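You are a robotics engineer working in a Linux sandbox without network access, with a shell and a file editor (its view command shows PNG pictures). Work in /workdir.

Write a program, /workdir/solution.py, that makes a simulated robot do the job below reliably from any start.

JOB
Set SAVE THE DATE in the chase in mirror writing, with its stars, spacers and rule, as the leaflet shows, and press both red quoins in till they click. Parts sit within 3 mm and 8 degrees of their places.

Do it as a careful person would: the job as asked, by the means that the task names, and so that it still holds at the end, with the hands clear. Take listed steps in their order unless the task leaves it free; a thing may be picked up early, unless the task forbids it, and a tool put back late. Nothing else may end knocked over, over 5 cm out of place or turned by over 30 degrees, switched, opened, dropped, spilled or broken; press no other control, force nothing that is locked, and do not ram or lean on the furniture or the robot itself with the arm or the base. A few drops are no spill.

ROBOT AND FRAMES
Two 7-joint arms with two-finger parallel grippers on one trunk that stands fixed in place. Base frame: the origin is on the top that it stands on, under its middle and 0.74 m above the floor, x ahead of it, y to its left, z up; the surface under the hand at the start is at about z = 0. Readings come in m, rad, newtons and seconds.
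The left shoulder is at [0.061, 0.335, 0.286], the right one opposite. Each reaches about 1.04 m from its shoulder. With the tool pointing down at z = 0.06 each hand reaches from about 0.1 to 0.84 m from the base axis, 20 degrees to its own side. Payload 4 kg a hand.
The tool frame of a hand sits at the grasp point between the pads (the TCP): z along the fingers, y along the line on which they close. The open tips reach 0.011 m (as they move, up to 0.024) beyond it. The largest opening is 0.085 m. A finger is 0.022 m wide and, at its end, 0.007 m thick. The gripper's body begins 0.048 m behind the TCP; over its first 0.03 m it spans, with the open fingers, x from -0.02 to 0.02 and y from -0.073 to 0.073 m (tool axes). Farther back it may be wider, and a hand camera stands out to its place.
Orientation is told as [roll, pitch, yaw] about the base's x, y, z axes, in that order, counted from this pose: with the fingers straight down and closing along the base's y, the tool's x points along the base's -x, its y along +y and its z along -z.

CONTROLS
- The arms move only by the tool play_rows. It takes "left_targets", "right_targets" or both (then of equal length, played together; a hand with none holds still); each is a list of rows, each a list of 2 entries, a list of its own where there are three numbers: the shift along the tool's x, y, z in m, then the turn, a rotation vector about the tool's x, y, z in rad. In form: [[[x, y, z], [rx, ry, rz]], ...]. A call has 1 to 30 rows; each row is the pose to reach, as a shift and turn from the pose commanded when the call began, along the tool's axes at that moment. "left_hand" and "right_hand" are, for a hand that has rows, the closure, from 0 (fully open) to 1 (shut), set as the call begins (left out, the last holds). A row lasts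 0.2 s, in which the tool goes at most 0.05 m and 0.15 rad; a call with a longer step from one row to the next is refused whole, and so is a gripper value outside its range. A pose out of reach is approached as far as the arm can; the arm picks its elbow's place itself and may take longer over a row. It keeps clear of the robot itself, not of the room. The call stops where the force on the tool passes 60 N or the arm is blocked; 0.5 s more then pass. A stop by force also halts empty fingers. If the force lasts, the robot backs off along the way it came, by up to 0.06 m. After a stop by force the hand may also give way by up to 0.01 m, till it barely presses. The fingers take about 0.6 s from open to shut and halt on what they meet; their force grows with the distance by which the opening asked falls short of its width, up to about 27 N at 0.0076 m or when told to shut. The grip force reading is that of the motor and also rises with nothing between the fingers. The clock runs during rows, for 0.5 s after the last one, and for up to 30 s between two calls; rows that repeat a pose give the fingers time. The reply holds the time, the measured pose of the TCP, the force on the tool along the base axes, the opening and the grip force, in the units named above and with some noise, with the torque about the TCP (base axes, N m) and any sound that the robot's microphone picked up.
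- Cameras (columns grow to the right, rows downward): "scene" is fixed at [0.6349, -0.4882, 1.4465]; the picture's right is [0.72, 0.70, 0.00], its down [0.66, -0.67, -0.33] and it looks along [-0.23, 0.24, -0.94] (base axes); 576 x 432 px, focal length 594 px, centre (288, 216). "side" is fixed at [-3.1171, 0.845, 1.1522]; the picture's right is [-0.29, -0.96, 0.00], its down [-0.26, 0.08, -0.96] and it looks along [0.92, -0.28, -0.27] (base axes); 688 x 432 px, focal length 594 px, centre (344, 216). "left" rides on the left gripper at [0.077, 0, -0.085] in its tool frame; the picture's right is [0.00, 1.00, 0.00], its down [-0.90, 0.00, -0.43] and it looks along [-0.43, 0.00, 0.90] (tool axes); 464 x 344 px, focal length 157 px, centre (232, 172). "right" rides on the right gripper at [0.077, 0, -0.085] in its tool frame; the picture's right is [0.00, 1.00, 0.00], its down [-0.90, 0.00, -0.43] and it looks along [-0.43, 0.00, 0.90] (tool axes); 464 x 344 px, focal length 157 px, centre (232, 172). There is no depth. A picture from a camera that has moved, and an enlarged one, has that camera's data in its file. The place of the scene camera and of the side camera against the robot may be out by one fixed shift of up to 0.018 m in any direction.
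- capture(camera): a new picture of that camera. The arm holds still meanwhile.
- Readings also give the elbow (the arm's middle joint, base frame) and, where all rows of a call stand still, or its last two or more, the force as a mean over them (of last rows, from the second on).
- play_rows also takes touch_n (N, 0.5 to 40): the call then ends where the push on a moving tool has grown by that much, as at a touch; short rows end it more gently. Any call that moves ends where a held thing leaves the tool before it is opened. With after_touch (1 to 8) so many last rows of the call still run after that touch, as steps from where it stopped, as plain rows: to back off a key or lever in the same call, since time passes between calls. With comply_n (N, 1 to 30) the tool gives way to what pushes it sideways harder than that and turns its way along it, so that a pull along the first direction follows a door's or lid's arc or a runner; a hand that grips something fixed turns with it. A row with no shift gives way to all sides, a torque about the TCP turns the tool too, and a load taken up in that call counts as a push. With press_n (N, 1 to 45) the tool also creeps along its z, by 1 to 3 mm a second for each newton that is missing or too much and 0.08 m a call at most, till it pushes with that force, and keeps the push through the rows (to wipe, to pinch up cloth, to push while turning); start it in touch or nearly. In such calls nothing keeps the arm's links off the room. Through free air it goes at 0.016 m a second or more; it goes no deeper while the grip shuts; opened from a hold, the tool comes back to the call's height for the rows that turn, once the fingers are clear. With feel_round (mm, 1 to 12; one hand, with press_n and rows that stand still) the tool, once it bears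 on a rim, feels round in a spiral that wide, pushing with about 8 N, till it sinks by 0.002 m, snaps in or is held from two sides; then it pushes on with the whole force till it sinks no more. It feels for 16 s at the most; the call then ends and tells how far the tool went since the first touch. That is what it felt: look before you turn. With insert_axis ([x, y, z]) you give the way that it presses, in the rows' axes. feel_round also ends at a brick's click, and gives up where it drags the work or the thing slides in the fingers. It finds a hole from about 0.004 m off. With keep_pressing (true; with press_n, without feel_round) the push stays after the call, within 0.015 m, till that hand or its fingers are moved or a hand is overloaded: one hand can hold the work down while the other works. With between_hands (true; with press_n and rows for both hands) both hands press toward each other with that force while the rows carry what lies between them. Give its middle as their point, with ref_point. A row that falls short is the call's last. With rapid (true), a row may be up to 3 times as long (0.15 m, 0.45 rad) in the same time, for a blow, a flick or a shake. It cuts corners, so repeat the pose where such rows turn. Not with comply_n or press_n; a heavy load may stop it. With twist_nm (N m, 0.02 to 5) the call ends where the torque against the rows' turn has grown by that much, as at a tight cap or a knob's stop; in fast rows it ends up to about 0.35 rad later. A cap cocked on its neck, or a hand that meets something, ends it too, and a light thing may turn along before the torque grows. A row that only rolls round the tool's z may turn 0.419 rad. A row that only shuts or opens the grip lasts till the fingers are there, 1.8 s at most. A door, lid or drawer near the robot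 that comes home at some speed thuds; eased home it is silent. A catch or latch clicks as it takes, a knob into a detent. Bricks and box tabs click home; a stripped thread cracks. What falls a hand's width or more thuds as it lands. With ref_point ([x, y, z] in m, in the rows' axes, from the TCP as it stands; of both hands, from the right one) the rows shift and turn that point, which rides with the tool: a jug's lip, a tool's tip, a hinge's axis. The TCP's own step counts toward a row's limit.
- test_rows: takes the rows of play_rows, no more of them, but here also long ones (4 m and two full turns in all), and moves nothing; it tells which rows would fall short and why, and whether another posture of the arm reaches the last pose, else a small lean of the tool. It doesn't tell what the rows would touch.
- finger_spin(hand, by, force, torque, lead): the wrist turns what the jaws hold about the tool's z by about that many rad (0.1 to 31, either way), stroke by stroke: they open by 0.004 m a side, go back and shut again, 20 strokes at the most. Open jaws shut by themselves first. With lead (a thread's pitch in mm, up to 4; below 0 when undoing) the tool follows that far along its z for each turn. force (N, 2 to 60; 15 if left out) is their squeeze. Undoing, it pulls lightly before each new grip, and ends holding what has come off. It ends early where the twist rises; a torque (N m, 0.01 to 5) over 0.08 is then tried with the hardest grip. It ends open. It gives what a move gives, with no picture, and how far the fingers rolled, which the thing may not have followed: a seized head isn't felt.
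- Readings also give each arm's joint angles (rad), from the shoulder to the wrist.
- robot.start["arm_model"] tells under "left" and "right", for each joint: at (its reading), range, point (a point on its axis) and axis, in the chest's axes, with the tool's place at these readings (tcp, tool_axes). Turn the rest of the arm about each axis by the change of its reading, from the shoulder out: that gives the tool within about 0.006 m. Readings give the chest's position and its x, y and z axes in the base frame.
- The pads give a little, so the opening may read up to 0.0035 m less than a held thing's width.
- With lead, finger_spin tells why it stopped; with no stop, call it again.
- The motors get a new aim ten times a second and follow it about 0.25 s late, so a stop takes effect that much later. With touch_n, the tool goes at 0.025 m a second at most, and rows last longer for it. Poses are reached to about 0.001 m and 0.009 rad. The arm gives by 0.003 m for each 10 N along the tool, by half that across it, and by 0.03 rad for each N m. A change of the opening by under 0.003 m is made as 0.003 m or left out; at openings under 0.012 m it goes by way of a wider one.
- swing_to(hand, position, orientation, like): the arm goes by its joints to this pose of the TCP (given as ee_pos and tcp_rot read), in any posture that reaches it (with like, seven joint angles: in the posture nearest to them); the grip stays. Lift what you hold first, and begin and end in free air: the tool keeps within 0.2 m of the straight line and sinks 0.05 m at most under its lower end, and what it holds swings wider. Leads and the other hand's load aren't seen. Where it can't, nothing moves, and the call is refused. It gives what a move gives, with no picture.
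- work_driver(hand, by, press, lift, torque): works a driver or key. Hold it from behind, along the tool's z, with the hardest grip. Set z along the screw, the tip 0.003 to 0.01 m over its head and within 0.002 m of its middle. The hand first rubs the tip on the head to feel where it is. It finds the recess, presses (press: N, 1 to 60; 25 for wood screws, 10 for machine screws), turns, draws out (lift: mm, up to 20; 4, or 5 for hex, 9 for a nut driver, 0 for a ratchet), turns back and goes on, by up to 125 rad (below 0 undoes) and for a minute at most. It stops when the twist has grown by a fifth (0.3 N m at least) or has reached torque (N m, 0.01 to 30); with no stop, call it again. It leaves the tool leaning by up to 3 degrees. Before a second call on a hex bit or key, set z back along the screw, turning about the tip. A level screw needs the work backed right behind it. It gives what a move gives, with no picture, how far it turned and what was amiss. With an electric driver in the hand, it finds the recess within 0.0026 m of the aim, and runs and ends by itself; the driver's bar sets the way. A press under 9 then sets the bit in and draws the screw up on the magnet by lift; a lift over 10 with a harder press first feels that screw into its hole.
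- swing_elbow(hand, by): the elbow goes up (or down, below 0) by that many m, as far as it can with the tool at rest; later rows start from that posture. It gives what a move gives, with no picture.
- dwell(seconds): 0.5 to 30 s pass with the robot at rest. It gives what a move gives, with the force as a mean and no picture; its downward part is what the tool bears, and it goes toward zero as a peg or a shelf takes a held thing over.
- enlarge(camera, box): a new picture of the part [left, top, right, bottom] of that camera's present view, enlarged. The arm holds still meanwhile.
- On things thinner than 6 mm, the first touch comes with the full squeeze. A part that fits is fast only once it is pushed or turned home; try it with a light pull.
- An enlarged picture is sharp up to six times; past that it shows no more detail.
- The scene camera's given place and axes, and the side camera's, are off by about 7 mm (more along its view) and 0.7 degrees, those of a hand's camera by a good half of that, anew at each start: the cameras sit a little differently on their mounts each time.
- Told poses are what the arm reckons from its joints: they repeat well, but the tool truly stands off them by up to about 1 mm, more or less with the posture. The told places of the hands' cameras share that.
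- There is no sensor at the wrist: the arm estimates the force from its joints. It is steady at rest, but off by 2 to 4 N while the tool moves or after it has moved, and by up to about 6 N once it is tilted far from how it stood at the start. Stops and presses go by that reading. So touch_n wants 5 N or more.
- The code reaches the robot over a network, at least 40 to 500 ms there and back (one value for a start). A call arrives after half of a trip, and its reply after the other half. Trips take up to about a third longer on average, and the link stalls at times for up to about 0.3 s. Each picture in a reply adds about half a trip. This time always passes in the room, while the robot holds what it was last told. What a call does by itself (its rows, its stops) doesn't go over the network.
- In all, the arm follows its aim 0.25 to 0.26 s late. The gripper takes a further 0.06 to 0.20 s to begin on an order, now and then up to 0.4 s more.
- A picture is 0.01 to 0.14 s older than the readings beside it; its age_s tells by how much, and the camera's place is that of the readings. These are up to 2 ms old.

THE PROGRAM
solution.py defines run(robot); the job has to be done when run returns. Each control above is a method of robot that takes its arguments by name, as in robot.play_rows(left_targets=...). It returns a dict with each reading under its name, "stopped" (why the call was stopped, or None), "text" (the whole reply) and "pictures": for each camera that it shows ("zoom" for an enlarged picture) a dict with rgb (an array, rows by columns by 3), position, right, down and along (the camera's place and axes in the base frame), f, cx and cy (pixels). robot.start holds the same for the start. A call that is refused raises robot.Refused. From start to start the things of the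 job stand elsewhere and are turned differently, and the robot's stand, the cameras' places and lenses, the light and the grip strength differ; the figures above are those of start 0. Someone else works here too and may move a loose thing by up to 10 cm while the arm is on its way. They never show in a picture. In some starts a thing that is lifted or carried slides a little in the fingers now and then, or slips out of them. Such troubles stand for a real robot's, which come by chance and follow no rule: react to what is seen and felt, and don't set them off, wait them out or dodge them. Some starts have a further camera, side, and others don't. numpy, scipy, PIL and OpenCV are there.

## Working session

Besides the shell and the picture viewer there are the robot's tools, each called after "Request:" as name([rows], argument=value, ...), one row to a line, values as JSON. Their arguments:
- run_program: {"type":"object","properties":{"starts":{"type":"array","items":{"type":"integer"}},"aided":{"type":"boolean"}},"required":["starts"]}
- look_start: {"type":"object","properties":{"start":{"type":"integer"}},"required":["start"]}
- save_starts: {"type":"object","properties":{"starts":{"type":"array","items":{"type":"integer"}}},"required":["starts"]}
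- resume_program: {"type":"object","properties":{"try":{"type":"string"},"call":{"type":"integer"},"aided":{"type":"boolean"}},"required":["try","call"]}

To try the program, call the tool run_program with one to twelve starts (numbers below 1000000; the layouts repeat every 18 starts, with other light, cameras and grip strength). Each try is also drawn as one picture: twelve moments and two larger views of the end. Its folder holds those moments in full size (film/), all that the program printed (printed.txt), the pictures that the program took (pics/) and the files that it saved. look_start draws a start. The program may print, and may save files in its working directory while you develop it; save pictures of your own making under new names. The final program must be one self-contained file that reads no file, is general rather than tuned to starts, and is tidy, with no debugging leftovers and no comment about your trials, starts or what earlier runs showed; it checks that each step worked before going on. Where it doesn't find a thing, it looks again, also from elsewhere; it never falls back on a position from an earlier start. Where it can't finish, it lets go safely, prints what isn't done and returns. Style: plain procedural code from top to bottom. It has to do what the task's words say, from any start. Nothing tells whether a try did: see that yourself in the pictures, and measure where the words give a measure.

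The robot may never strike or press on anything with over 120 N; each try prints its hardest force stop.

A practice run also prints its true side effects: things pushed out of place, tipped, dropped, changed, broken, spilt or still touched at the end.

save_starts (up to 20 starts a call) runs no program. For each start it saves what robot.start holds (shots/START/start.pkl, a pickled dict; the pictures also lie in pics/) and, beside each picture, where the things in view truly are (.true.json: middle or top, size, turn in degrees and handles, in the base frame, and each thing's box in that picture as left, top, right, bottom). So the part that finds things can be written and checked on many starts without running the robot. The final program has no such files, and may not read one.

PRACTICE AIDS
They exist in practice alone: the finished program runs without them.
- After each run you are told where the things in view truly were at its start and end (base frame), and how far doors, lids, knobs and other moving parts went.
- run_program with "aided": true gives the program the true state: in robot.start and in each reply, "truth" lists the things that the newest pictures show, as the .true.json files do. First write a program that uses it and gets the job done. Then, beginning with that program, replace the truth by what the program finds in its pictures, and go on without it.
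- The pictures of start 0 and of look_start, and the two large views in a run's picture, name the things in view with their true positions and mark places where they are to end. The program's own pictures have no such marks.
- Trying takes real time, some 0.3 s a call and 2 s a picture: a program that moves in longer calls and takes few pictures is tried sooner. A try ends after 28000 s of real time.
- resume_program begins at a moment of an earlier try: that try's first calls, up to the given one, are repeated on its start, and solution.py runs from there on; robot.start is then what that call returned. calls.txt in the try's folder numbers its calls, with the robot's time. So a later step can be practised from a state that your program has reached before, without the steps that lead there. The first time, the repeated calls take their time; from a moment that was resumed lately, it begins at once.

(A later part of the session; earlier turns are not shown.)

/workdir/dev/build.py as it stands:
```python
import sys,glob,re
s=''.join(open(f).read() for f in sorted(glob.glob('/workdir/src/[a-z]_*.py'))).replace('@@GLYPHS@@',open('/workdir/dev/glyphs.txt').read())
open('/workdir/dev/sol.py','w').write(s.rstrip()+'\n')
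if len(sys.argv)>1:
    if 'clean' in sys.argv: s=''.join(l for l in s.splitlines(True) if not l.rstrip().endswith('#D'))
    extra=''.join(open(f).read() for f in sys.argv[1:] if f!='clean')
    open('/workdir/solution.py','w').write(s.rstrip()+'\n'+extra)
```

```bash
cd /workdir && cat dev/log.py dev/x_drop.py dev/x_limit.py && python3 dev/build.py dev/log.py
```

```text
import pickle, sys, time, traceback, builtins
_LOG, _SHOWN = [], ('!', 'Not done', 'END')
_out = open('log.txt', 'w')
def print(*a):
    builtins.print(*a, file=_out, flush=True)
    if a and str(a[0]).startswith(_SHOWN): builtins.print(*a)
_look, _run = look, run
def look(world, points=None):
    v = _look(world, points)
    c = world.cameras[world.hand]
    _LOG.append(dict(tag=sys._getframe(1).f_code.co_name, h=world.hand, told=v.told, pose=v.pose, f=v.f, centre=v.centre, gains=c.gains,
                     jpg=cv2.imencode('.png', np.round(v.rgb / c.gains).astype(np.uint8))[1], tool=tool_of(world), chase=world.chase,
                     held=world.held and dict(vars(world.held)), points=points, done=len(world.done)))
    print(f"    [pic {len(_LOG) - 1} {_LOG[-1]['tag']}]")
    return v
def run(robot):
    t = time.time()
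    try:
        _run(robot)
    except Exception:
        print('!', traceback.format_exc()[-900:])
    pickle.dump(_LOG, open('log.pkl', 'wb'))
    print('END real', round(time.time() - t), 'pictures', len(_LOG))


_put, _check, _fill, _seen = put, check, fill, {}
_rng = None
def put(world, place):
    global _rng
    _rng = _rng or np.random.default_rng(int(abs(world.chase[0, 3]) * 1e6))
    if id(place) not in _seen:
        _seen[id(place)] = _rng.choice(['drop', 'false', 'none'], p=[0.8, 0.1, 0.1] if place.kind in ('rule', 'quoin') else [0.35, 0.05, 0.6])
        if _seen[id(place)] == 'drop':
            goal = holding_at(world, lifted(world.chase @ place.pose))
            poses = glide(world.hand, tool_of(world), goal, 0.03)
            k = int(_rng.choice([0, _rng.integers(len(poses)), max(len(poses) - 1 - _rng.integers(4), 0)], p=[0.15, 0.4, 0.45]))
            if k > 0:
                travel(world, world.hand, poses[k - 1], 0.03)
            if _rng.random() < 0.6:
                t = tool_of(world) @ pose((0, 0, TIP)) @ pose((0, 0, 0), 0, _rng.uniform(-0.3, 0.3), _rng.uniform(-0.3, 0.3) * (place.kind != 'rule')) @ pose((0, 0, -TIP))
                if burden(world, world.hand, t) < 1 and place.kind != 'rule':
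                    move(world, t)
            held, world.held = world.held, None
            world.trail = [(tool_of(world) @ held.pose)[:3, 3]] + world.trail[:1]
            play(world, glide(world.hand, tool_of(world), poses[min(k + 1, len(poses) - 1)], 0.03), 0.06)
            raise Mishap(f'DROPPED {place.kind}')
    return _put(world, place)
def check(world, place):
    if _seen.get(id(place)) == 'false':
        _seen[id(place)] = 'none'
        raise Mishap(f'FALSE CHECK {place.kind}')
    return _check(world, place)
def fill(world, place):
    try:
        _fill(world, place)
    except Stuck as reason:
        print('! STUCK', reason)
        with suppress(Mishap, Stuck): recover(world)
        start_afresh(world)
    pickle.dump(_LOG, open('log.pkl', 'wb'))
_SHOWN = ('! STUCK', '! Trace', 'Not done', 'END')


_T0, _inspect = time.time(), inspect
def inspect(world, kind, point):
    if time.time() - _T0 > 3600:
        raise RuntimeError('out of real time')
    return _inspect(world, kind, point)
```

Request:
run_program(starts=[58,59,60,61,62,63,64,65])

```text
start 58: the program ran to its end; ended at 719 s after 376 calls; force stops 0; side effects: none; picture: runs/026_start58/film.png
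truly, at the start (base frame, m): type chase middle [0.311, -0.033, 0.009], turned -55.0 degrees; letter s block middle [0.301, -0.291, 0.017], turned -81.0 degrees; letter a block middle [0.313, 0.316, 0.017], turned -95.0 degrees; letter v block middle [0.429, 0.23, 0.017], turned -105.0 degrees; letter e block middle [0.441, 0.287, 0.017], turned -102.0 degrees; letter t block middle [0.31, -0.348, 0.017], turned -87.0 degrees; letter h block middle [0.319, -0.405, 0.017], turned -80.0 degrees; letter e block middle [0.375, -0.337, 0.017], turned -82.0 degrees; spacer block middle [0.364, 0.244, 0.015], turned -104.0 degrees; star block middle [0.39, 0.358, 0.017], turned -98.0 degrees; letter d block middle [0.356, -0.223, 0.017], turned -89.0 degrees; letter a block middle [0.377, 0.301, 0.017], turned -108.0 degrees; letter t block middle [0.254, -0.416, 0.017], turned -74.0 degrees; letter e block middle [0.287, 0.202, 0.017], turned -109.0 degrees; star block middle [0.291, -0.234, 0.017], turned -72.0 degrees; spacer block middle [0.3, 0.259, 0.015], turned -109.0 degrees
truly, at the end (base frame, m): type chase middle [0.311, -0.033, 0.009], turned -55.0 degrees; letter s block middle [0.392, -0.076, 0.02], turned -55.0 degrees; letter a block middle [0.381, -0.06, 0.02], turned -55.0 degrees; letter v block middle [0.368, -0.041, 0.02], turned -55.0 degrees; letter e block middle [0.263, -0.038, 0.02], turned -55.0 degrees; spacer block middle [0.239, -0.005, 0.018], turned -55.0 degrees; letter t block middle [0.335, 0.006, 0.02], turned -55.0 degrees; letter h block middle [0.322, 0.024, 0.02], turned -55.0 degrees; letter e block middle [0.31, 0.042, 0.02], turned -55.0 degrees; spacer block middle [0.346, -0.009, 0.018], turned -55.0 degrees; star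 block middle [0.251, -0.021, 0.02], turned -55.0 degrees; letter d block middle [0.3, -0.09, 0.02], turned -55.0 degrees; letter a block middle [0.287, -0.073, 0.02], turned -55.0 degrees; letter t block middle [0.275, -0.054, 0.02], turned -55.0 degrees; letter e block middle [0.356, -0.023, 0.02], turned -55.0 degrees; star block middle [0.312, -0.108, 0.02], turned -55.0 degrees
! chase doubted [[-0.0027, 0.001, 0.0], [0.0, 0.0, 0.0032]]
! chase doubted [[-0.0005, -0.0, 0.0], [0.0, 0.0, -0.0039]]
! chase doubted [[-0.0018, 0.0005, 0.0], [0.0, 0.0, 0.0023]]
! mishap at 380.0: the star has slipped out of the fingers
! inspect star at [0.394 0.35 ] views 5 score 1.14 pos [0.394 0.35  0.026] up [ 0. -0.  1.] strangers [[0.394, 0.35, 0.026]]
! 669.8 heard: snap
! 703.5 heard: snap
END real 837 pictures 104

start 59: the program ran to its end; ended at 718 s after 438 calls; force stops 0; side effects: none; picture: runs/026_start59/film.png
truly, at the start (base frame, m): type chase middle [0.269, 0.174, 0.009], turned -169.0 degrees; letter s block middle [0.243, -0.087, 0.017], turned -101.0 degrees; letter a block middle [0.31, 0.466, 0.017], turned -78.0 degrees; letter v block middle [0.446, 0.418, 0.017], turned -88.0 degrees; letter e block middle [0.442, 0.476, 0.017], turned -85.0 degrees; spacer block middle [0.188, -0.018, 0.015], turned -91.0 degrees; letter t block middle [0.233, -0.144, 0.017], turned -106.0 degrees; letter h block middle [0.222, -0.201, 0.017], turned -100.0 degrees; letter e block middle [0.297, -0.156, 0.017], turned -101.0 degrees; spacer block middle [0.381, 0.413, 0.015], turned -87.0 degrees; star block middle [0.372, 0.529, 0.017], turned -81.0 degrees; letter d block middle [0.318, -0.042, 0.017], turned -109.0 degrees; letter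 a block middle [0.376, 0.471, 0.017], turned -91.0 degrees; letter t block middle [0.157, -0.189, 0.017], turned -94.0 degrees; letter e block middle [0.319, 0.35, 0.017], turned -92.0 degrees; star block middle [0.253, -0.03, 0.017], turned -92.0 degrees
truly, at the end (base frame, m): type chase middle [0.269, 0.174, 0.009], turned -169.0 degrees; letter s block middle [0.197, 0.117, 0.02], turned -169.0 degrees; letter a block middle [0.243, 0.212, 0.02], turned -169.0 degrees; letter v block middle [0.239, 0.125, 0.02], turned -169.0 degrees; letter e block middle [0.285, 0.22, 0.02], turned -169.0 degrees; spacer block middle [0.181, 0.2, 0.018], turned -169.0 degrees; letter t block middle [0.295, 0.137, 0.02], turned -169.0 degrees; letter h block middle [0.317, 0.141, 0.02], turned -169.0 degrees; letter e block middle [0.338, 0.145, 0.02], turned -169.0 degrees; spacer block middle [0.324, 0.228, 0.018], turned -169.0 degrees; star block middle [0.2, 0.203, 0.02], turned -169.0 degrees; letter d block middle [0.222, 0.208, 0.02], turned -169.0 degrees; letter a block middle [0.216, 0.121, 0.02], turned -169.0 degrees; letter t block middle [0.265, 0.216, 0.02], turned -169.0 degrees; letter e block middle [0.26, 0.13, 0.02], turned -169.0 degrees; star block middle [0.305, 0.224, 0.02], turned -169.0 degrees
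! mishap at 285.2: the fingers met something above the star
! inspect star at [ 0.253 -0.03 ] views 5 score 1.13 pos [ 0.253 -0.029  0.026] up [-0.  0.  1.] strangers [[0.253, -0.03, 0.026]]
! D: right cost 0.58 pick [-0.  0.] twist -1.2 clock 332.7 relay steps 0 to [ 0.42 -0.04  0.  ] lean -0.00 twist 0.2
! mishap at 354.5: the fingers did not close on the D
! inspect D at [ 0.318 -0.041] views 5 score 0.47 pos [ 0.29  -0.041  0.045] up [ 0. -0.  1.] strangers []
! D: right cost 0.66 pick [-0.  0.] twist -1.3 clock 368.3 relay steps 0 to [ 0.4  -0.08  0.  ] lean -0.00 twist -1.7
! inspect D at [ 0.4   -0.081] views 5 score 1.26 pos [ 0.4   -0.081  0.021] up [-0. -0.  1.] strangers [[0.4, -0.081, 0.021]]
! mishap at 546.7: the star has slipped out of the fingers
! inspect star at [ 0.255 -0.03 ] views 5 score 1.11 pos [ 0.255 -0.029  0.026] up [-0. -0.  1.] strangers [[0.255, -0.03, 0.026]]
! 668.4 heard: snap
! chase doubted [[-0.0032, 0.0008, 0.0], [0.0, 0.0, -0.006]]
! 704.0 heard: snap
END real 922 pictures 117

start 60: the program ran to its end; ended at 541 s after 344 calls; force stops 0; side effects: none; picture: runs/026_start60/film.png
truly, at the start (base frame, m): type chase middle [0.352, 0.082, 0.009], turned -89.0 degrees; letter s block middle [0.406, -0.171, 0.017], turned -98.0 degrees; letter a block middle [0.277, 0.389, 0.017], turned -72.0 degrees; letter v block middle [0.417, 0.356, 0.017], turned -82.0 degrees; letter e block middle [0.407, 0.413, 0.017], turned -78.0 degrees; spacer block middle [0.348, -0.105, 0.015], turned -89.0 degrees; letter t block middle [0.398, -0.229, 0.017], turned -104.0 degrees; letter h block middle [0.39, -0.286, 0.017], turned -97.0 degrees; letter e block middle [0.463, -0.238, 0.017], turned -99.0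 degrees; spacer block middle [0.353, 0.344, 0.015], turned -80.0 degrees; star block middle [0.331, 0.458, 0.017], turned -74.0 degrees; letter d block middle [0.479, -0.123, 0.017], turned -106.0 degrees; letter a block middle [0.342, 0.401, 0.017], turned -85.0 degrees; letter t block middle [0.324, -0.277, 0.017], turned -91.0 degrees; letter e block middle [0.298, 0.275, 0.017], turned -86.0 degrees; star block middle [0.413, -0.114, 0.017], turned -90.0 degrees
truly, at the end (base frame, m): type chase middle [0.352, 0.082, 0.009], turned -89.0 degrees; letter s block middle [0.396, 0.001, 0.02], turned -89.0 degrees; letter a block middle [0.31, 0.063, 0.02], turned -89.0 degrees; letter v block middle [0.395, 0.043, 0.02], turned -89.0 degrees; letter e block middle [0.394, 0.065, 0.02], turned -89.0 degrees; spacer block middle [0.311, 0.0, 0.018], turned -89.0 degrees; letter t block middle [0.31, 0.085, 0.02], turned -89.0 degrees; letter h block middle [0.394, 0.123, 0.02], turned -89.0 degrees; letter e block middle [0.393, 0.145, 0.02], turned -89.0 degrees; spacer block middle [0.394, 0.083, 0.018], turned -89.0 degrees; star block middle [0.309, 0.126, 0.02], turned -89.0 degrees; letter d block middle [0.311, 0.041, 0.02], turned -89.0 degrees; letter a block middle [0.396, 0.02, 0.02], turned -89.0 degrees; letter t block middle [0.394, 0.101, 0.02], turned -89.0 degrees; letter e block middle [0.31, 0.105, 0.02], turned -89.0 degrees; star block middle [0.311, 0.019, 0.02], turned -89.0 degrees
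! 489.7 heard: snap
! 527.1 heard: snap
END real 679 pictures 93

start 61: the program ran to its end; ended at 619 s after 388 calls; force stops 0; side effects: none; picture: runs/026_start61/film.png
truly, at the start (base frame, m): type chase middle [0.234, 0.015, 0.009], turned -105.0 degrees; letter s block middle [0.315, -0.252, 0.017], turned -93.0 degrees; letter a block middle [0.267, 0.316, 0.017], turned -81.0 degrees; letter v block middle [0.401, 0.262, 0.017], turned -91.0 degrees; letter e block middle [0.399, 0.32, 0.017], turned -87.0 degrees; spacer block middle [0.252, -0.191, 0.015], turned -84.0 degrees; letter t block middle [0.312, -0.31, 0.017], turned -99.0 degrees; letter h block middle [0.31, -0.368, 0.017], turned -92.0 degrees; letter e block middle [0.378, -0.313, 0.017], turned -94.0 degrees; spacer block middle [0.335, 0.26, 0.015], turned -89.0 degrees; star block middle [0.332, 0.376, 0.017], turned -83.0 degrees; letter d block middle [0.384, -0.198, 0.017], turned -101.0 degrees; letter a block middle [0.333, 0.318, 0.017], turned -94.0 degrees; letter t block middle [0.244, -0.365, 0.017], turned -86.0 degrees; letter e block middle [0.271, 0.2, 0.017], turned -95.0 degrees; star block middle [0.318, -0.194, 0.017], turned -85.0 degrees
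truly, at the end (base frame, m): type chase middle [0.234, 0.015, 0.009], turned -105.0 degrees; letter s block middle [0.252, -0.075, 0.02], turned -106.0 degrees; letter a block middle [0.189, 0.008, 0.02], turned -105.0 degrees; letter v block middle [0.264, -0.035, 0.02], turned -106.0 degrees; letter e block middle [0.27, -0.014, 0.02], turned -106.0 degrees; spacer block middle [0.172, -0.053, 0.018], turned -105.0 degrees; letter t block middle [0.279, 0.021, 0.02], turned -106.0 degrees; letter h block middle [0.285, 0.042, 0.02], turned -106.0 degrees; letter e block middle [0.291, 0.063, 0.02], turned -105.0 degrees; spacer block middle [0.274, 0.003, 0.018], turned -106.0 degrees; star block middle [0.206, 0.069, 0.02], turned -105.0 degrees; letter d block middle [0.183, -0.013, 0.02], turned -105.0 degrees; letter a block middle [0.258, -0.057, 0.02], turned -106.0 degrees; letter t block middle [0.195, 0.029, 0.02], turned -105.0 degrees; letter e block middle [0.2, 0.048, 0.02], turned -105.0 degrees; star block middle [0.177, -0.034, 0.02], turned -105.0 degrees
! mishap at 485.1: the rule does not go in
! inspect rule at [ 0.384 -0.043] views 5 score 1.01 pos [ 0.384 -0.043  0.021] up [ 0. -0.  1.] strangers [[0.384, -0.043, 0.02]]
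! 578.9 heard: snap
! 607.5 heard: snap
END real 799 pictures 100

start 62: the program ran to its end; ended at 704 s after 366 calls; force stops 0; side effects: none; picture: runs/026_start62/film.png
truly, at the start (base frame, m): type chase middle [0.284, 0.002, 0.009], turned -82.0 degrees; letter s block middle [0.254, -0.248, 0.017], turned -83.0 degrees; letter a block middle [0.215, 0.342, 0.017], turned -93.0 degrees; letter v block middle [0.334, 0.261, 0.017], turned -103.0 degrees; letter e block middle [0.345, 0.318, 0.017], turned -99.0 degrees; spacer block middle [0.181, -0.199, 0.015], turned -73.0 degrees; letter t block middle [0.261, -0.305, 0.017], turned -88.0 degrees; letter h block middle [0.269, -0.363, 0.017], turned -82.0 degrees; letter e block middle [0.327, -0.297, 0.017], turned -83.0 degrees; spacer block middle [0.27, 0.273, 0.015], turned -101.0 degrees; star block middle [0.29, 0.387, 0.017], turned -96.0 degrees; letter d block middle [0.311, -0.182, 0.017], turned -91.0 degrees; letter a block middle [0.28, 0.33, 0.017], turned -106.0 degrees; letter t block middle [0.204, -0.372, 0.017], turned -76.0 degrees; letter e block middle [0.194, 0.228, 0.017], turned -107.0 degrees; star block middle [0.246, -0.19, 0.017], turned -74.0 degrees
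truly, at the end (base frame, m): type chase middle [0.284, 0.002, 0.009], turned -82.0 degrees; letter s block middle [0.337, -0.073, 0.02], turned -82.0 degrees; letter a block middle [0.245, -0.022, 0.02], turned -82.0 degrees; letter v block middle [0.331, -0.031, 0.02], turned -82.0 degrees; letter e block middle [0.328, -0.01, 0.02], turned -82.0 degrees; spacer block middle [0.325, 0.008, 0.018], turned -82.0 degrees; letter t block middle [0.323, 0.026, 0.02], turned -82.0 degrees; letter h block middle [0.32, 0.048, 0.02], turned -82.0 degrees; letter e block middle [0.316, 0.07, 0.02], turned -82.0 degrees; spacer block middle [0.254, -0.085, 0.018], turned -82.0 degrees; star block middle [0.235, 0.04, 0.02], turned -82.0 degrees; letter d block middle [0.248, -0.044, 0.02], turned -82.0 degrees; letter a block middle [0.334, -0.054, 0.02], turned -82.0 degrees; letter t block middle [0.241, -0.001, 0.02], turned -82.0 degrees; letter e block middle [0.239, 0.019, 0.02], turned -82.0 degrees; star block middle [0.251, -0.066, 0.02], turned -82.0 degrees
! 655.4 heard: snap
! 688.6 heard: snap
END real 840 pictures 93

start 63: the program ran to its end; ended at 768 s after 428 calls; force stops 0; side effects: none; picture: runs/026_start63/film.png
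truly, at the start (base frame, m): type chase middle [0.273, -0.028, 0.009], turned 81.0 degrees; letter s block middle [0.267, -0.295, 0.017], turned -70.0 degrees; letter a block middle [0.319, 0.279, 0.017], turned -84.0 degrees; letter v block middle [0.449, 0.218, 0.017], turned -94.0 degrees; letter e block middle [0.451, 0.276, 0.017], turned -91.0 degrees; letter t block middle [0.287, -0.349, 0.017], turned -75.0 degrees; letter h block middle [0.308, -0.404, 0.017], turned -69.0 degrees; letter e block middle [0.349, -0.326, 0.017], turned -70.0 degrees; spacer block middle [0.383, 0.22, 0.015], turned -93.0 degrees; star block middle [0.386, 0.336, 0.017], turned -87.0 degrees; letter d block middle [0.308, -0.217, 0.017], turned -78.0 degrees; letter a block middle [0.385, 0.278, 0.017], turned -97.0 degrees; letter e block middle [0.316, 0.163, 0.017], turned -98.0 degrees; star block middle [0.246, -0.241, 0.017], turned -61.0 degrees; spacer block middle [0.317, 0.221, 0.015], turned -97.0 degrees; double rule middle [0.464, 0.033, 0.012], turned -123.0 degrees
truly, at the end (base frame, m): type chase middle [0.273, -0.028, 0.009], turned 81.0 degrees; letter s block middle [0.244, 0.06, 0.02], turned 81.0 degrees; letter a block middle [0.317, -0.016, 0.02], turned 81.0 degrees; letter v block middle [0.238, 0.018, 0.02], turned 81.0 degrees; letter e block middle [0.234, -0.003, 0.02], turned 81.0 degrees; spacer block middle [0.305, -0.097, 0.018], turned -99.0 degrees; letter t block middle [0.228, -0.039, 0.02], turned 81.0 degrees; letter h block middle [0.225, -0.061, 0.02], turned 81.0 degrees; letter e block middle [0.222, -0.083, 0.02], turned 81.0 degrees; spacer block middle [0.231, -0.021, 0.018], turned -99.0 degrees; star block middle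 [0.324, 0.028, 0.02], turned 81.0 degrees; letter d block middle [0.32, 0.006, 0.02], turned 81.0 degrees; letter a block middle [0.241, 0.041, 0.02], turned 81.0 degrees; letter t block middle [0.314, -0.037, 0.02], turned 81.0 degrees; letter e block middle [0.31, -0.057, 0.02], turned 81.0 degrees; star block middle [0.307, -0.078, 0.02], turned 81.0 degrees
! inspect D at [0.385 0.249] views 5 score 0.48 pos [0.323 0.278 0.039] up [-0.06 -0.23  0.97] strangers []
! inspect D at [ 0.276 -0.325] views 5 score 0.48 pos [ 0.326 -0.275  0.039] up [ 0. -0.  1.] strangers []
! inspect D at [0.22 0.02] views 5 score 0.46 pos [ 0.229 -0.042  0.037] up [-0.72  0.03  0.7 ] strangers []
! inspect D at [0.36 0.02] views 5 score 0.38 pos [ 0.446 -0.01   0.021] up [ 0. -0.  1.] strangers []
! inspect D at [ 0.309 -0.218] views 5 score 1.28 pos [ 0.309 -0.218  0.026] up [-0.  0.  1.] strangers [[0.309, -0.218, 0.026]]
! 708.9 heard: snap
! 753.7 heard: snap
END real 932 pictures 118

start 64: the program ran to its end; ended at 586 s after 365 calls; force stops 0; side effects: none; picture: runs/026_start64/film.png
truly, at the start (base frame, m): type chase middle [0.332, -0.022, 0.009], turned -89.0 degrees; letter s block middle [0.304, -0.324, 0.017], turned -65.0 degrees; letter a block middle [0.318, 0.332, 0.017], turned -106.0 degrees; letter v block middle [0.416, 0.226, 0.017], turned -116.0 degrees; letter e block middle [0.439, 0.279, 0.017], turned -113.0 degrees; spacer block middle [0.219, -0.3, 0.015], turned -55.0 degrees; letter t block middle [0.329, -0.376, 0.017], turned -70.0 degrees; letter h block middle [0.354, -0.428, 0.017], turned -64.0 degrees; letter e block middle [0.388, -0.347, 0.017], turned -65.0 degrees; spacer block middle [0.356, 0.253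, 0.015], turned -115.0 degrees; star block middle [0.402, 0.359, 0.017], turned -109.0 degrees; letter d block middle [0.338, -0.243, 0.017], turned -73.0 degrees; letter a block middle [0.379, 0.306, 0.017], turned -119.0 degrees; letter t block middle [0.295, -0.457, 0.017], turned -58.0 degrees; letter e block middle [0.272, 0.226, 0.017], turned -120.0 degrees; star block middle [0.279, -0.271, 0.017], turned -56.0 degrees
truly, at the end (base frame, m): type chase middle [0.332, -0.022, 0.009], turned -89.0 degrees; letter s block middle [0.375, -0.103, 0.02], turned -89.0 degrees; letter a block middle [0.375, -0.084, 0.02], turned -89.0 degrees; letter v block middle [0.375, -0.061, 0.02], turned -89.0 degrees; letter e block middle [0.375, -0.039, 0.02], turned -89.0 degrees; spacer block middle [0.29, 0.042, 0.018], turned -89.0 degrees; letter t block middle [0.374, -0.003, 0.02], turned -89.0 degrees; letter h block middle [0.374, 0.019, 0.02], turned -89.0 degrees; letter e block middle [0.373, 0.041, 0.02], turned -89.0 degrees; spacer block middle [0.375, -0.022, 0.018], turned -89.0 degrees; star block middle [0.291, -0.085, 0.02], turned -89.0 degrees; letter d block middle [0.291, -0.063, 0.02], turned -89.0 degrees; letter a block middle [0.291, -0.041, 0.02], turned -89.0 degrees; letter t block middle [0.29, -0.019, 0.02], turned -89.0 degrees; letter e block middle [0.29, 0.001, 0.02], turned -89.0 degrees; star block middle [0.29, 0.022, 0.02], turned -89.0 degrees
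! chase doubted [[0.0024, 0.0006, 0.0], [0.0, 0.0, 0.0071]]
! 532.5 heard: snap
! 573.4 heard: snap
END real 703 pictures 95

start 65: the program ran to its end; ended at 719 s after 404 calls; force stops 0; side effects: none; picture: runs/026_start65/film.png
truly, at the start (base frame, m): type chase middle [0.377, -0.039, 0.009], turned -78.0 degrees; letter s block middle [0.326, -0.297, 0.017], turned -75.0 degrees; letter a block middle [0.33, 0.299, 0.017], turned -92.0 degrees; letter v block middle [0.451, 0.222, 0.017], turned -101.0 degrees; letter e block middle [0.46, 0.279, 0.017], turned -98.0 degrees; spacer block middle [0.248, -0.258, 0.015], turned -66.0 degrees; letter t block middle [0.341, -0.353, 0.017], turned -81.0 degrees; letter h block middle [0.356, -0.409, 0.017], turned -74.0 degrees; letter e block middle [0.405, -0.336, 0.017], turned -76.0 degrees; spacer block middle [0.386, 0.232, 0.015], turned -100.0 degrees; star block middle [0.404, 0.347, 0.017], turned -94.0 degrees; letter d block middle [0.375, -0.224, 0.017], turned -84.0 degrees; letter a block middle [0.395, 0.289, 0.017], turned -105.0 degrees; letter t block middle [0.293, -0.426, 0.017], turned -69.0 degrees; letter e block middle [0.312, 0.185, 0.017], turned -105.0 degrees; star block middle [0.311, -0.241, 0.017], turned -67.0 degrees
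truly, at the end (base frame, m): type chase middle [0.377, -0.039, 0.009], turned -78.0 degrees; letter s block middle [0.435, -0.11, 0.02], turned -78.0 degrees; letter a block middle [0.339, -0.066, 0.02], turned -78.0 degrees; letter v block middle [0.426, -0.069, 0.02], turned -78.0 degrees; letter e block middle [0.422, -0.048, 0.02], turned -78.0 degrees; spacer block middle [0.322, 0.014, 0.018], turned -78.0 degrees; letter t block middle [0.413, -0.013, 0.02], turned -78.0 degrees; letter h block middle [0.409, 0.009, 0.02], turned -78.0 degrees; letter e block middle [0.404, 0.03, 0.02], turned -78.0 degrees; spacer block middle [0.418, -0.031, 0.018], turned -78.0 degrees; star block middle [0.348, -0.109, 0.02], turned -78.0 degrees; letter d block middle [0.344, -0.088, 0.02], turned -78.0 degrees; letter a block middle [0.431, -0.092, 0.02], turned -78.0 degrees; letter t block middle [0.335, -0.045, 0.02], turned -78.0 degrees; letter e block middle [0.33, -0.025, 0.02], turned -78.0 degrees; star block middle [0.326, -0.005, 0.02], turned -78.0 degrees
! mishap at 168.1: the fingers did not close on the E
! inspect E at [0.349 0.212] views 5 score 1.13 pos [0.35  0.212 0.026] up [-0.  0.  1.] strangers [[0.349, 0.212, 0.026]]
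! mishap at 426.2: the A has slipped out of the fingers
! inspect A at [0.333 0.236] views 5 score 1.21 pos [0.333 0.236 0.026] up [ 0. -0.  1.] strangers [[0.333, 0.236, 0.026]]
! chase doubted [[-0.0016, -0.0016, 0.0], [0.0, 0.0, 0.0086]]
! 660.4 heard: snap
! 705.2 heard: snap
END real 845 pictures 107
```

```bash
cd /workdir && cat dev/short.py; cat dev/vw.py; grep -n "" runs/026_start59/log.txt | sed -n 1,30p | cut -c1-260
```

```text
"compact event list of a try"
import sys,re
out=[];zero=0;pic=0
for l in open(f'/workdir/runs/{sys.argv[1]}/log.txt'):
    m=re.match(r'\s+\[pic (\d+)',l)
    if m: pic=int(m[1])
    if not l.startswith(('!','Not')): continue
    l=l.strip()[2:]
    m=re.match(r'inspect \S+ at (\[.*?\]) views (\d+) score (\S+)',l)
    if m and float(m[3])<0.62 and zero>=0:
        zero+=1
        if zero>1: continue
    else:
        if zero>1: out.append(f'   ... {zero-1} more poor inspections')
        zero=0
    l=re.sub(r'\s+',' ',l).replace('inspect','i').replace('strangers','str').replace('mishap at','M').replace('views','v').replace('score','s').replace('relay steps','steps')
    out.append(f'{pic} '+l)
print('\n'.join(out))
"python3 dev/vw.py run regex ncols scale [out]"
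import sys,pickle,re,cv2,glob,numpy as np
from types import SimpleNamespace
def load(run): return pickle.load(open(sorted(glob.glob(f'/workdir/runs/{run}/log.pkl')+glob.glob(f'/workdir/runs/{run}_*/log.pkl'))[0],'rb'))
def view(e): return SimpleNamespace(told=e['told'],pose=e['pose'],f=e['f'],centre=e['centre'],shades={},rgb=(cv2.imdecode(e['jpg'],1)*e['gains']).astype(np.float32))
def montage(ims,nc,out='v/a.png'):
    h=max(m.shape[0] for m in ims); w=max(m.shape[1] for m in ims)
    W=np.zeros((h*((len(ims)+nc-1)//nc),w*nc,3),np.uint8)
    for i,m in enumerate(ims): W[h*(i//nc):h*(i//nc)+m.shape[0],w*(i%nc):w*(i%nc)+m.shape[1]]=m
    cv2.imwrite(out,W)
if __name__=='__main__':
    L=load(sys.argv[1]); pat=sys.argv[2]; nc=int(sys.argv[3]); sc=float(sys.argv[4]); ims=[]
    for i,e in enumerate(L):
        if re.fullmatch(pat,e['tag']) or re.fullmatch(pat,str(i)):
            m=cv2.resize(np.ascontiguousarray(cv2.imdecode(e['jpg'],1)[...,::-1]),None,fx=sc,fy=sc,interpolation=cv2.INTER_AREA if sc<1 else cv2.INTER_CUBIC)
            cv2.putText(m,f"{i} {e['tag']}",(3,14),0,0.5,(0,255,0),1); ims.append(m)
    montage(ims,nc,*sys.argv[5:])
1:  4.1 left hand out of reach, approached as far as the arm can: row 1
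2:    [pic 0 raise_hands]
3:  19.3 right hand out of reach, approached as far as the arm can: row 1
4:    [pic 1 raise_hands]
5:    [pic 2 survey]
6:   travel left [0.383 0.395 0.19 ] sag 0.002 q [0.211, 0.213, 0.497, 2.063, -0.133, 0.897, -1.461]
7:    [pic 3 calibrate]
8:   travel left [0.395 0.374 0.1  ] sag 0.002 q [0.086, 0.412, 0.279, 2.162, -0.195, 0.593, -0.681]
9:    [pic 4 calibrate]
10:   travel left [0.313 0.488 0.17 ] sag 0.000 q [-0.377, 0.175, 0.223, 2.175, -0.063, 0.798, 0.318]
11:    [pic 5 calibrate]
12:   travel left [0.357 0.355 0.17 ] sag 0.000 q [-0.021, 0.176, 0.07, 2.173, -0.01, 0.794, -0.223]
13:    [pic 6 calibrate]
14:   travel left [0.355 0.495 0.1  ] sag 0.001 q [-0.531, 0.408, -0.016, 2.154, 0.007, 0.583, 0.89]
15:    [pic 7 calibrate]
16:   travel left [0.358 0.471 0.19 ] sag 0.001 q [-0.637, 0.213, -0.232, 2.047, 0.066, 0.883, 1.55]
17:    [pic 8 calibrate]
18:calibrated left [ -2.79  -1.53 -11.13  -3.12  -0.47   6.5 ] median 0.112 sights 54 spots 11
19:   travel right [ 0.266 -0.144  0.19 ] sag 0.001 q [0.559, 0.105, -0.185, 2.178, 0.024, 0.869, 1.621]
20:    [pic 9 calibrate]
21:   travel right [ 0.288 -0.156  0.1  ] sag -0.000 q [0.63, 0.325, -0.023, 2.313, 0.014, 0.499, 0.916]
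22:    [pic 10 calibrate]
23:   travel right [ 0.158 -0.102  0.17 ] sag -0.000 q [1.318, 0.065, 0.168, 2.307, -0.012, 0.77, -0.265]
24:    [pic 11 calibrate]
25:   travel right [ 0.266 -0.192  0.17 ] sag -0.000 q [0.962, 0.066, 0.4, 2.314, -0.037, 0.768, 0.339]
26:    [pic 12 calibrate]
27:   travel right [ 0.189 -0.074  0.1  ] sag 0.002 q [1.395, 0.33, 0.37, 2.323, -0.246, 0.52, -0.651]
28:    [pic 13 calibrate]
29:   travel right [ 0.205 -0.093  0.19 ] sag 0.001 q [1.576, 0.099, 0.614, 2.199, -0.073, 0.866, -1.536]
30:    [pic 14 calibrate]
```

```bash
cd /workdir && grep -n -B22 -A60 "mishap at 285" runs/026_start59/log.txt | cut -c1-230
```

```text
167-  support E 0.93
168-  check E [[-0.3, -0.0, 0.0], [0.0, 0.0, 0.2]]
169-spacer: right cost 0.04 pick [-0.  0.] twist 0.4 clock 256.9
170-   travel right [ 0.188 -0.014  0.082] sag 0.000 q [1.091, 0.459, -0.122, 2.164, 0.11, 0.524, 0.251]
171-    [pic 47 sight]
172-  seen spacer off [-0.9 -0.2  0. ] turn -0.2
173-  gripped 0.0253 for 0.0254 err [[-0.9, -0.0, 0.3], [9.0, -2.0, -0.4]]
174-   travel right [0.187 0.201 0.081] sag 0.002 q [1.484, 0.782, 0.267, 1.473, -0.25, 0.904, -0.937]
175-    [pic 48 fitted]
176-  chase off [ 0.03 -0.15] turn -0.01
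177-    [pic 49 locate_held]
178-  held [[-0.0, -0.4, 0.4], [-0.0, -0.0, 6.3]] support 0.80 in view x 0.79
179-  mouth [[-0.3, 0.8, -0.9], [0.0, 2.0, -2.6]]
180-  down [[-0.2, -0.3, 0.4], [2.0, 2.0, -2.6]] F [0.3, -1.4, 0.5]
181-  slid [[-1.4, 0.3, 1.8], [9.0, 3.9, -4.6]] F [3.5, -1.1, -0.4]
182-    [pic 50 check]
183-  support spacer 0.99
184-  check spacer [[-0.8, 0.2, 0.0], [0.0, 0.0, -2.1]]
185-star: right cost 0.12 pick [-0.  0.] twist 0.5 clock 277.9
186-   travel right [ 0.253 -0.029  0.082] sag 0.002 q [0.883, 0.485, -0.147, 2.114, 0.122, 0.546, 0.428]
187-    [pic 51 sight]
188-  seen star off [-0.4  0.1  0. ] turn -0.4
189:! mishap at 285.2: the fingers met something above the star
190-   travel right [ 0.242 -0.092  0.21 ] sag 0.001 q [0.766, 0.113, -0.166, 2.091, 0.024, 0.937, 0.456]
191-    [pic 52 look_from]
192-   travel right [ 0.328 -0.118  0.12 ] sag 0.000 q [0.62, 0.367, -0.061, 2.119, 0.044, 0.658, 0.489]
193-    [pic 53 look_from]
194-   travel right [ 0.138 -0.044  0.12 ] sag 0.001 q [1.22, 0.293, -0.103, 2.248, 0.059, 0.604, -0.169]
195-    [pic 54 look_from]
196-   travel right [0.242 0.086 0.12 ] sag 0.003 q [1.361, 0.567, 0.307, 1.766, -0.225, 0.843, -1.351]
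197-    [pic 55 look_from]
198-   travel right [ 0.163 -0.102  0.12 ] sag 0.001 q [1.412, 0.206, 0.325, 2.398, -0.136, 0.552, -1.379]
199-    [pic 56 look_from]
200-! inspect star at [ 0.253 -0.03 ] views 5 score 1.13 pos [ 0.253 -0.029  0.026] up [-0.  0.  1.] strangers [[0.253, -0.03, 0.026]]
201-star: left cost 3.48 pick [-0.25  0.  ] twist 1.2 clock 298.8
202-   travel left [0.371 0.535 0.084] sag 0.000 q [-0.791, 0.572, -0.051, 1.948, -0.251, 0.777, -0.792]
203-    [pic 57 sight]
204-  seen star off [ 0.2  0.  -0. ] turn -0.1
205-  gripped 0.0253 for 0.0254 err [[-0.2, 0.6, -0.1], [-8.3, -3.0, 2.9]]
206-   travel left [0.209 0.206 0.084] sag 0.007 q [0.045, 0.403, -0.492, 2.44, 0.026, 0.529, -0.735]
207-    [pic 58 fitted]
208-  chase off [-0.41  0.44] turn -0.15
209-    [pic 59 locate_held]
210-  tilted [[2.6, 0.1, -2.3], [-0.1, -31.2, -5.1]] support 1.00
211-  held [[0.0, 0.0, -0.4], [-0.0, 0.0, -5.1]] support 0.94 in view x 2.74
212-  mouth [[-0.4, -0.3, -0.1], [-4.8, -2.0, -1.2]]
213-  down [[0.3, -0.3, -0.5], [-4.8, -2.0, -1.2]] F [-4.2, 0.1, 1.2]
214-  slid [[0.1, 0.1, 0.8], [1.0, 0.0, -0.7]] F [-2.4, 1.8, -0.2]
215-    [pic 60 check]
216-  support star 0.99
217-  check star [[-0.5, 0.2, 0.0], [0.0, 0.0, 2.4]]
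218-! D: right cost 0.58 pick [-0.  0.] twist -1.2 clock 332.7 relay steps 0 to [ 0.42 -0.04  0.  ] lean -0.00 twist 0.2
219-   travel right [ 0.318 -0.041  0.14 ] sag 0.001 q [0.824, 0.408, -0.016, 1.95, 0.009, 0.785, -1.169]
220-   led in [-0.  0.] q [0.829, 0.55, -0.012, 2.028, 0.01, 0.569, -1.175] nominal [ 0.84  0.55  0.    2.03 -0.    0.56 -1.17]
221-  gripped 0.0 for 0.0213 err [[-0.2, -0.0, -0.8], [7.0, 0.0, 0.6]]
222-! mishap at 354.5: the fingers did not close on the D
223-   travel right [ 0.259 -0.019  0.21 ] sag 0.000 q [0.976, 0.253, -0.031, 1.902, 0.014, 0.981, -1.372]
224-    [pic 61 look_from]
225-   travel right [ 0.217 -0.099  0.12 ] sag -0.000 q [0.972, 0.258, 0.003, 2.302, -0.003, 0.583, -1.525]
226-    [pic 62 look_from]
227-   travel right [0.325 0.074 0.12 ] sag 0.001 q [0.998, 0.613, 0.017, 1.649, -0.014, 0.878, -1.532]
228-    [pic 63 look_from]
229-   travel right [ 0.202 -0.038  0.12 ] sag 0.005 q [0.761, 0.377, -0.443, 2.162, 0.258, 0.654, -0.34]
230-    [pic 64 look_from]
231-   travel right [ 0.378 -0.14   0.12 ] sag 0.005 q [0.236, 0.45, -0.401, 2.023, 0.265, 0.717, 0.239]
232-    [pic 65 look_from]
233-! inspect D at [ 0.318 -0.041] views 5 score 0.47 pos [ 0.29  -0.041  0.045] up [ 0. -0.  1.] strangers []
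234-! D: right cost 0.66 pick [-0.  0.] twist -1.3 clock 368.3 relay steps 0 to [ 0.4  -0.08  0.  ] lean -0.00 twist -1.7
235-   travel right [ 0.287 -0.043  0.14 ] sag -0.000 q [0.845, 0.367, -0.066, 2.023, 0.033, 0.749, -1.286]
236-   led in [-0.  0.] q [0.852, 0.518, -0.056, 2.1, 0.047, 0.524, -1.29] nominal [ 0.9   0.52  0.    2.1  -0.    0.52 -1.25]
237-  gripped 0.0213 for 0.0213 err [[0.2, -0.4, 0.3], [1.0, -3.0, -1.0]]
238-   travel right [ 0.4  -0.08  0.14] sag 0.001 q [0.723, 0.468, 0.129, 1.847, -0.077, 0.833, -1.649]
239-   led in [-0. -0.] q [0.703, 0.586, 0.108, 1.918, -0.112, 0.641, -1.614] nominal [ 0.63  0.59  0.    1.91 -0.    0.64 -1.72]
240-  set down [[0.2, -0.0, -0.0], [1.0, 3.0, 0.8]] z 0.0 q [0.702, 0.672, 0.103, 1.941, -0.124, 0.534, -1.606]
241-   travel right [ 0.364 -0.028  0.21 ] sag 0.001 q [0.86, 0.382, 0.112, 1.709, -0.044, 1.058, -1.702]
242-    [pic 66 look_from]
243-   travel right [ 0.289 -0.116  0.12 ] sag -0.000 q [0.798, 0.314, 0.061, 2.211, -0.028, 0.614, -1.487]
244-    [pic 67 look_from]
245-   travel right [0.431 0.031 0.12 ] sag 0.001 q [0.806, 0.675, 0.066, 1.524, -0.056, 0.944, -1.492]
246-    [pic 68 look_from]
247-   travel right [ 0.287 -0.053  0.12 ] sag 0.005 q [0.59, 0.428, -0.379, 2.059, 0.243, 0.696, -0.295]
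248-    [pic 69 look_from]
249-   travel right [ 0.438 -0.19   0.12 ] sag 0.007 q [0.072, 0.51, -0.382, 1.916, 0.258, 0.764, 0.232]
```

```bash
cd /workdir && grep -n -B62 -A50 "mishap at 485" runs/026_start61/log.txt | cut -c1-230
```

```text
267-    [pic 70 check]
268-  support E 0.94
269-  check E [[-0.6, -0.3, 0.0], [0.0, 0.0, -0.5]]
270-star: left cost 0.00 pick [-0.  0.] twist -1.6 clock 394.6
271-   travel left [0.332 0.376 0.082] sag 0.003 q [-0.372, 0.387, -0.251, 2.349, 0.23, 0.433, 1.372]
272-    [pic 71 sight]
273-  seen star off [0.2 0.1 0. ] turn -0.6
274-  gripped 0.0251 for 0.0254 err [[0.3, 0.2, -0.3], [2.0, 0.0, 2.8]]
275-   travel left [0.207 0.071 0.082] sag 0.004 q [0.827, 0.415, -0.283, 2.288, 0.257, 0.466, 0.522]
276-    [pic 72 fitted]
277-  chase off [-0.7   0.08] turn 0.02
278-    [pic 73 locate_held]
279-  tilted [[-2.3, 0.0, -2.1], [-0.1, 26.5, 5.5]] support 1.00
280-  held [[-0.0, 0.0, 0.8], [0.0, 0.0, 6.4]] support 0.85 in view x -0.21
281-  mouth [[-0.6, 0.9, -0.0], [5.0, -4.0, 2.1]]
282-  down [[-0.1, -0.2, 0.9], [-2.0, 2.0, 2.1]] F [-1.0, 0.1, 0.8]
283-  slid [[0.2, -0.5, 1.7], [-2.0, 3.0, 2.1]] F [1.3, 2.8, -0.8]
284-    [pic 74 check]
285-  support star 0.95
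286-  check star [[0.0, -0.3, 0.0], [0.0, 0.0, -7.3]]
287-spacer: right cost 1.15 pick [-0.  0.] twist 0.3 clock 415.2
288-   travel right [0.27  0.261 0.082] sag 0.001 q [1.197, 0.96, -0.072, 1.063, 0.072, 1.119, 0.227]
289-    [pic 75 sight]
290-  seen spacer off [-1.4 -1.   0. ] turn 0.1
291-  gripped 0.0251 for 0.0254 err [[0.5, 0.4, -0.8], [5.0, -0.0, -3.1]]
292-   travel right [0.214 0.094 0.083] sag -0.000 q [1.176, 0.62, -0.059, 1.81, 0.047, 0.709, 0.045]
293-    [pic 76 fitted]
294-  chase off [-1.4  -0.54] turn -0.05
295-    [pic 77 locate_held]
296-  held [[-0.0, -0.1, 0.3], [0.0, 0.0, -9.9]] support 0.70 in view x -3.63
297-  mouth [[-0.1, -0.2, -0.1], [-2.0, -2.0, -0.6]]
298-  down [[-0.3, -0.1, 0.2], [-4.0, -2.1, -0.6]] F [1.7, 3.4, 3.5]
299-  slid [[-0.1, -0.2, 0.9], [3.0, 0.0, 0.4]] F [1.6, 6.3, 1.6]
300-    [pic 78 check]
301-  support spacer 0.97
302-  check spacer [[-0.3, -0.3, 0.0], [0.0, 0.0, 9.6]]
303-rule: right cost 0.00 pick [-0.  0.] twist 1.0 clock 443.6
304-   travel right [0.428 0.078 0.082] sag 0.005 q [0.714, 0.81, -0.22, 1.421, 0.201, 0.937, 0.813]
305-    [pic 79 sight]
306-  seen rule off [ 5.2 -0.5  0. ] turn 0.1
307-  gripped 0.0081 for 0.0080 err [[0.4, 0.2, 0.1], [-3.0, 7.0, -0.5]]
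308-   travel right [0.235 0.015 0.082] sag 0.001 q [1.038, 0.524, -0.082, 2.021, 0.073, 0.599, 0.14]
309-    [pic 80 fitted]
310-  chase off [-0.29 -0.16] turn 0.04
311-    [pic 81 locate_held]
312-  held [[-4.4, 0.1, -0.0], [0.0, -0.0, 2.4]] support 0.68 in view x -3.43
313-  mouth [[0.2, 0.2, -0.5], [2.0, 2.0, 0.4]]
314-  down [[-0.0, 0.2, 9.1], [1.0, -0.0, 0.4]] F [-0.8, 1.9, -1.1]
315-  down [[-0.8, 0.2, 4.7], [-0.0, -9.0, -1.6]] F [0.2, 1.3, 5.2]
316-  stays [[0.2, 0.2, 4.6], [-1.0, -5.0, -1.6]]
317-  mouth [[-0.3, 0.3, 0.1], [1.0, 3.0, 1.4]]
318-  down [[0.3, 0.3, 5.0], [-1.0, 1.0, -4.6]] F [-0.4, 2.0, 0.0]
319-  stays [[-0.5, 0.4, 5.1], [-1.0, -2.0, -1.6]]
320-  mouth [[0.5, 0.6, -0.4], [-5.0, 0.0, 0.5]]
321-  down [[-0.4, -0.5, 4.8], [4.0, -5.0, 0.4]] F [0.4, 2.6, -0.1]
322-  stays [[-0.3, -0.5, 4.8], [2.0, -5.0, -0.6]]
323-  mouth [[0.3, -0.3, 0.5], [-5.0, 2.0, 3.5]]
324-  down [[0.1, 0.6, 4.8], [-5.0, -4.0, 0.4]] F [-0.8, 1.1, 1.5]
325-  stays [[-0.1, 0.5, 4.6], [-1.0, -5.0, 0.4]]
326-  mouth [[0.6, 1.8, 0.3], [4.0, 2.0, -3.6]]
327-  down [[0.1, -0.4, 4.8], [4.0, -0.0, -1.6]] F [2.5, 0.0, 1.2]
328-  stays [[-0.4, -0.6, 5.0], [7.0, -3.0, 0.4]]
329:! mishap at 485.1: the rule does not go in
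330-   travel right [ 0.383 -0.043  0.2  ] sag 0.005 q [0.45, 0.429, -0.374, 1.714, 0.166, 1.03, 1.524]
331-   led in [0.01 0.  ] q [0.524, 0.623, -0.286, 1.873, 0.26, 0.677, 1.449] nominal [ 0.72  0.6   0.    1.88 -0.01  0.66  1.7 ]
332-  set down [[-0.6, 0.8, -4.3], [-1.0, 2.0, -0.6]] z 4.3 q [0.536, 0.695, -0.265, 1.892, 0.29, 0.588, 1.428]
333-   travel right [ 0.425 -0.085  0.21 ] sag 0.005 q [0.335, 0.429, -0.358, 1.672, 0.162, 1.065, 1.593]
334-    [pic 82 look_from]
335-   travel right [ 0.48  -0.184  0.19 ] sag 0.000 q [0.354, 0.44, 0.031, 1.691, -0.01, 1.014, 0.602]
336-    [pic 83 look_from]
337-   travel right [0.222 0.01  0.19 ] sag 0.001 q [1.014, 0.309, -0.145, 1.908, 0.061, 0.93, -0.264]
338-    [pic 84 look_from]
339-   travel right [0.442 0.118 0.19 ] sag 0.003 q [0.998, 0.759, 0.284, 1.126, -0.202, 1.281, -1.4]
340-    [pic 85 look_from]
341-   travel right [ 0.24  -0.135  0.19 ] sag -0.000 q [1.1, 0.058, 0.293, 2.229, -0.028, 0.855, -1.464]
342-    [pic 86 look_from]
343-! inspect rule at [ 0.384 -0.043] views 5 score 1.01 pos [ 0.384 -0.043  0.021] up [ 0. -0.  1.] strangers [[0.384, -0.043, 0.02]]
344-rule: left cost 1.20 pick [-0.  0.] twist 0.1 clock 519.2
345-   travel left [ 0.384 -0.043  0.082] sag 0.001 q [0.829, 0.695, -0.035, 1.648, 0.03, 0.798, -0.147]
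346-    [pic 87 sight]
347-  seen rule off [ 0.9 -1.3  0. ] turn -0.0
348-  gripped 0.0081 for 0.0080 err [[0.4, -0.3, -1.0], [0.0, -5.0, 0.2]]
349-   travel left [0.235 0.015 0.083] sag 0.005 q [0.831, 0.508, -0.318, 2.096, 0.295, 0.581, 0.478]
350-    [pic 88 fitted]
351-  chase off [2.28 0.54] turn -0.09
352-    [pic 89 locate_held]
353-  held [[-0.5, 0.0, 0.0], [0.0, 0.0, 3.2]] support 0.73 in view x -0.24
354-  mouth [[0.3, 0.3, -0.3], [3.0, 4.0, 6.9]]
355-  down [[0.2, 0.4, 8.3], [4.0, 2.0, -2.1]] F [0.5, -0.1, -1.4]
356-  down [[-0.1, 0.3, 0.3], [4.0, 2.0, -2.1]] F [-0.8, 0.3, -2.3]
357-    [pic 90 check]
358-  support rule 0.90
359-  check rule [[-0.1, 0.1, 0.0], [0.0, 0.0, -1.0]]
360-quoin: left cost 0.00 pick [-0.  0.] twist -1.2 clock 554.9
361-   travel left [0.403 0.208 0.082] sag 0.004 q [0.12, 0.51, -0.291, 2.086, 0.258, 0.579, 0.946]
362-    [pic 91 sight]
363-  seen quoin off [1.1 0.1 0. ] turn -0.1
364-  gripped 0.0251 for 0.0254 err [[0.4, 0.2, -0.1], [0.0, 0.0, -1.0]]
365-   travel left [0.298 0.083 0.082] sag 0.006 q [0.538, 0.49, -0.358, 2.152, 0.326, 0.552, 0.705]
366-    [pic 92 fitted]
367-  chase off [-0.5  -0.23] turn 0.12
368-    [pic 93 locate_held]
369-  held [[0.0, -0.5, 1.3], [-0.0, 0.0, 8.6]] support 0.50 in view x 0.32
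370-  mouth [[-1.3, -0.2, -0.1], [0.0, 3.0, -2.9]]
371-  down [[0.4, 0.2, 2.5], [-0.0, 0.0, -1.9]] F [-0.7, -0.1, 0.9]
372-   travel left [0.298 0.086 0.093] sag 0.005 q [0.503, 0.461, -0.386, 2.149, 0.311, 0.583, 0.728]
373-! 578.9 heard: snap
374-  press 22 z 26.0 clicked True
375-    [pic 94 check]
376-  support quoin 1.00
377-  check quoin [[-0.0, 0.4, 0.0], [0.0, 0.0, -5.2]]
378-quoin: left cost 1.28 pick [-0.  0.] twist -0.3 clock 581.5
379-   travel left [ 0.248 -0.303  0.082] sag 0.010 q [1.183, 1.077, -0.274, 0.84, 0.253, 1.26, 0.225]
```

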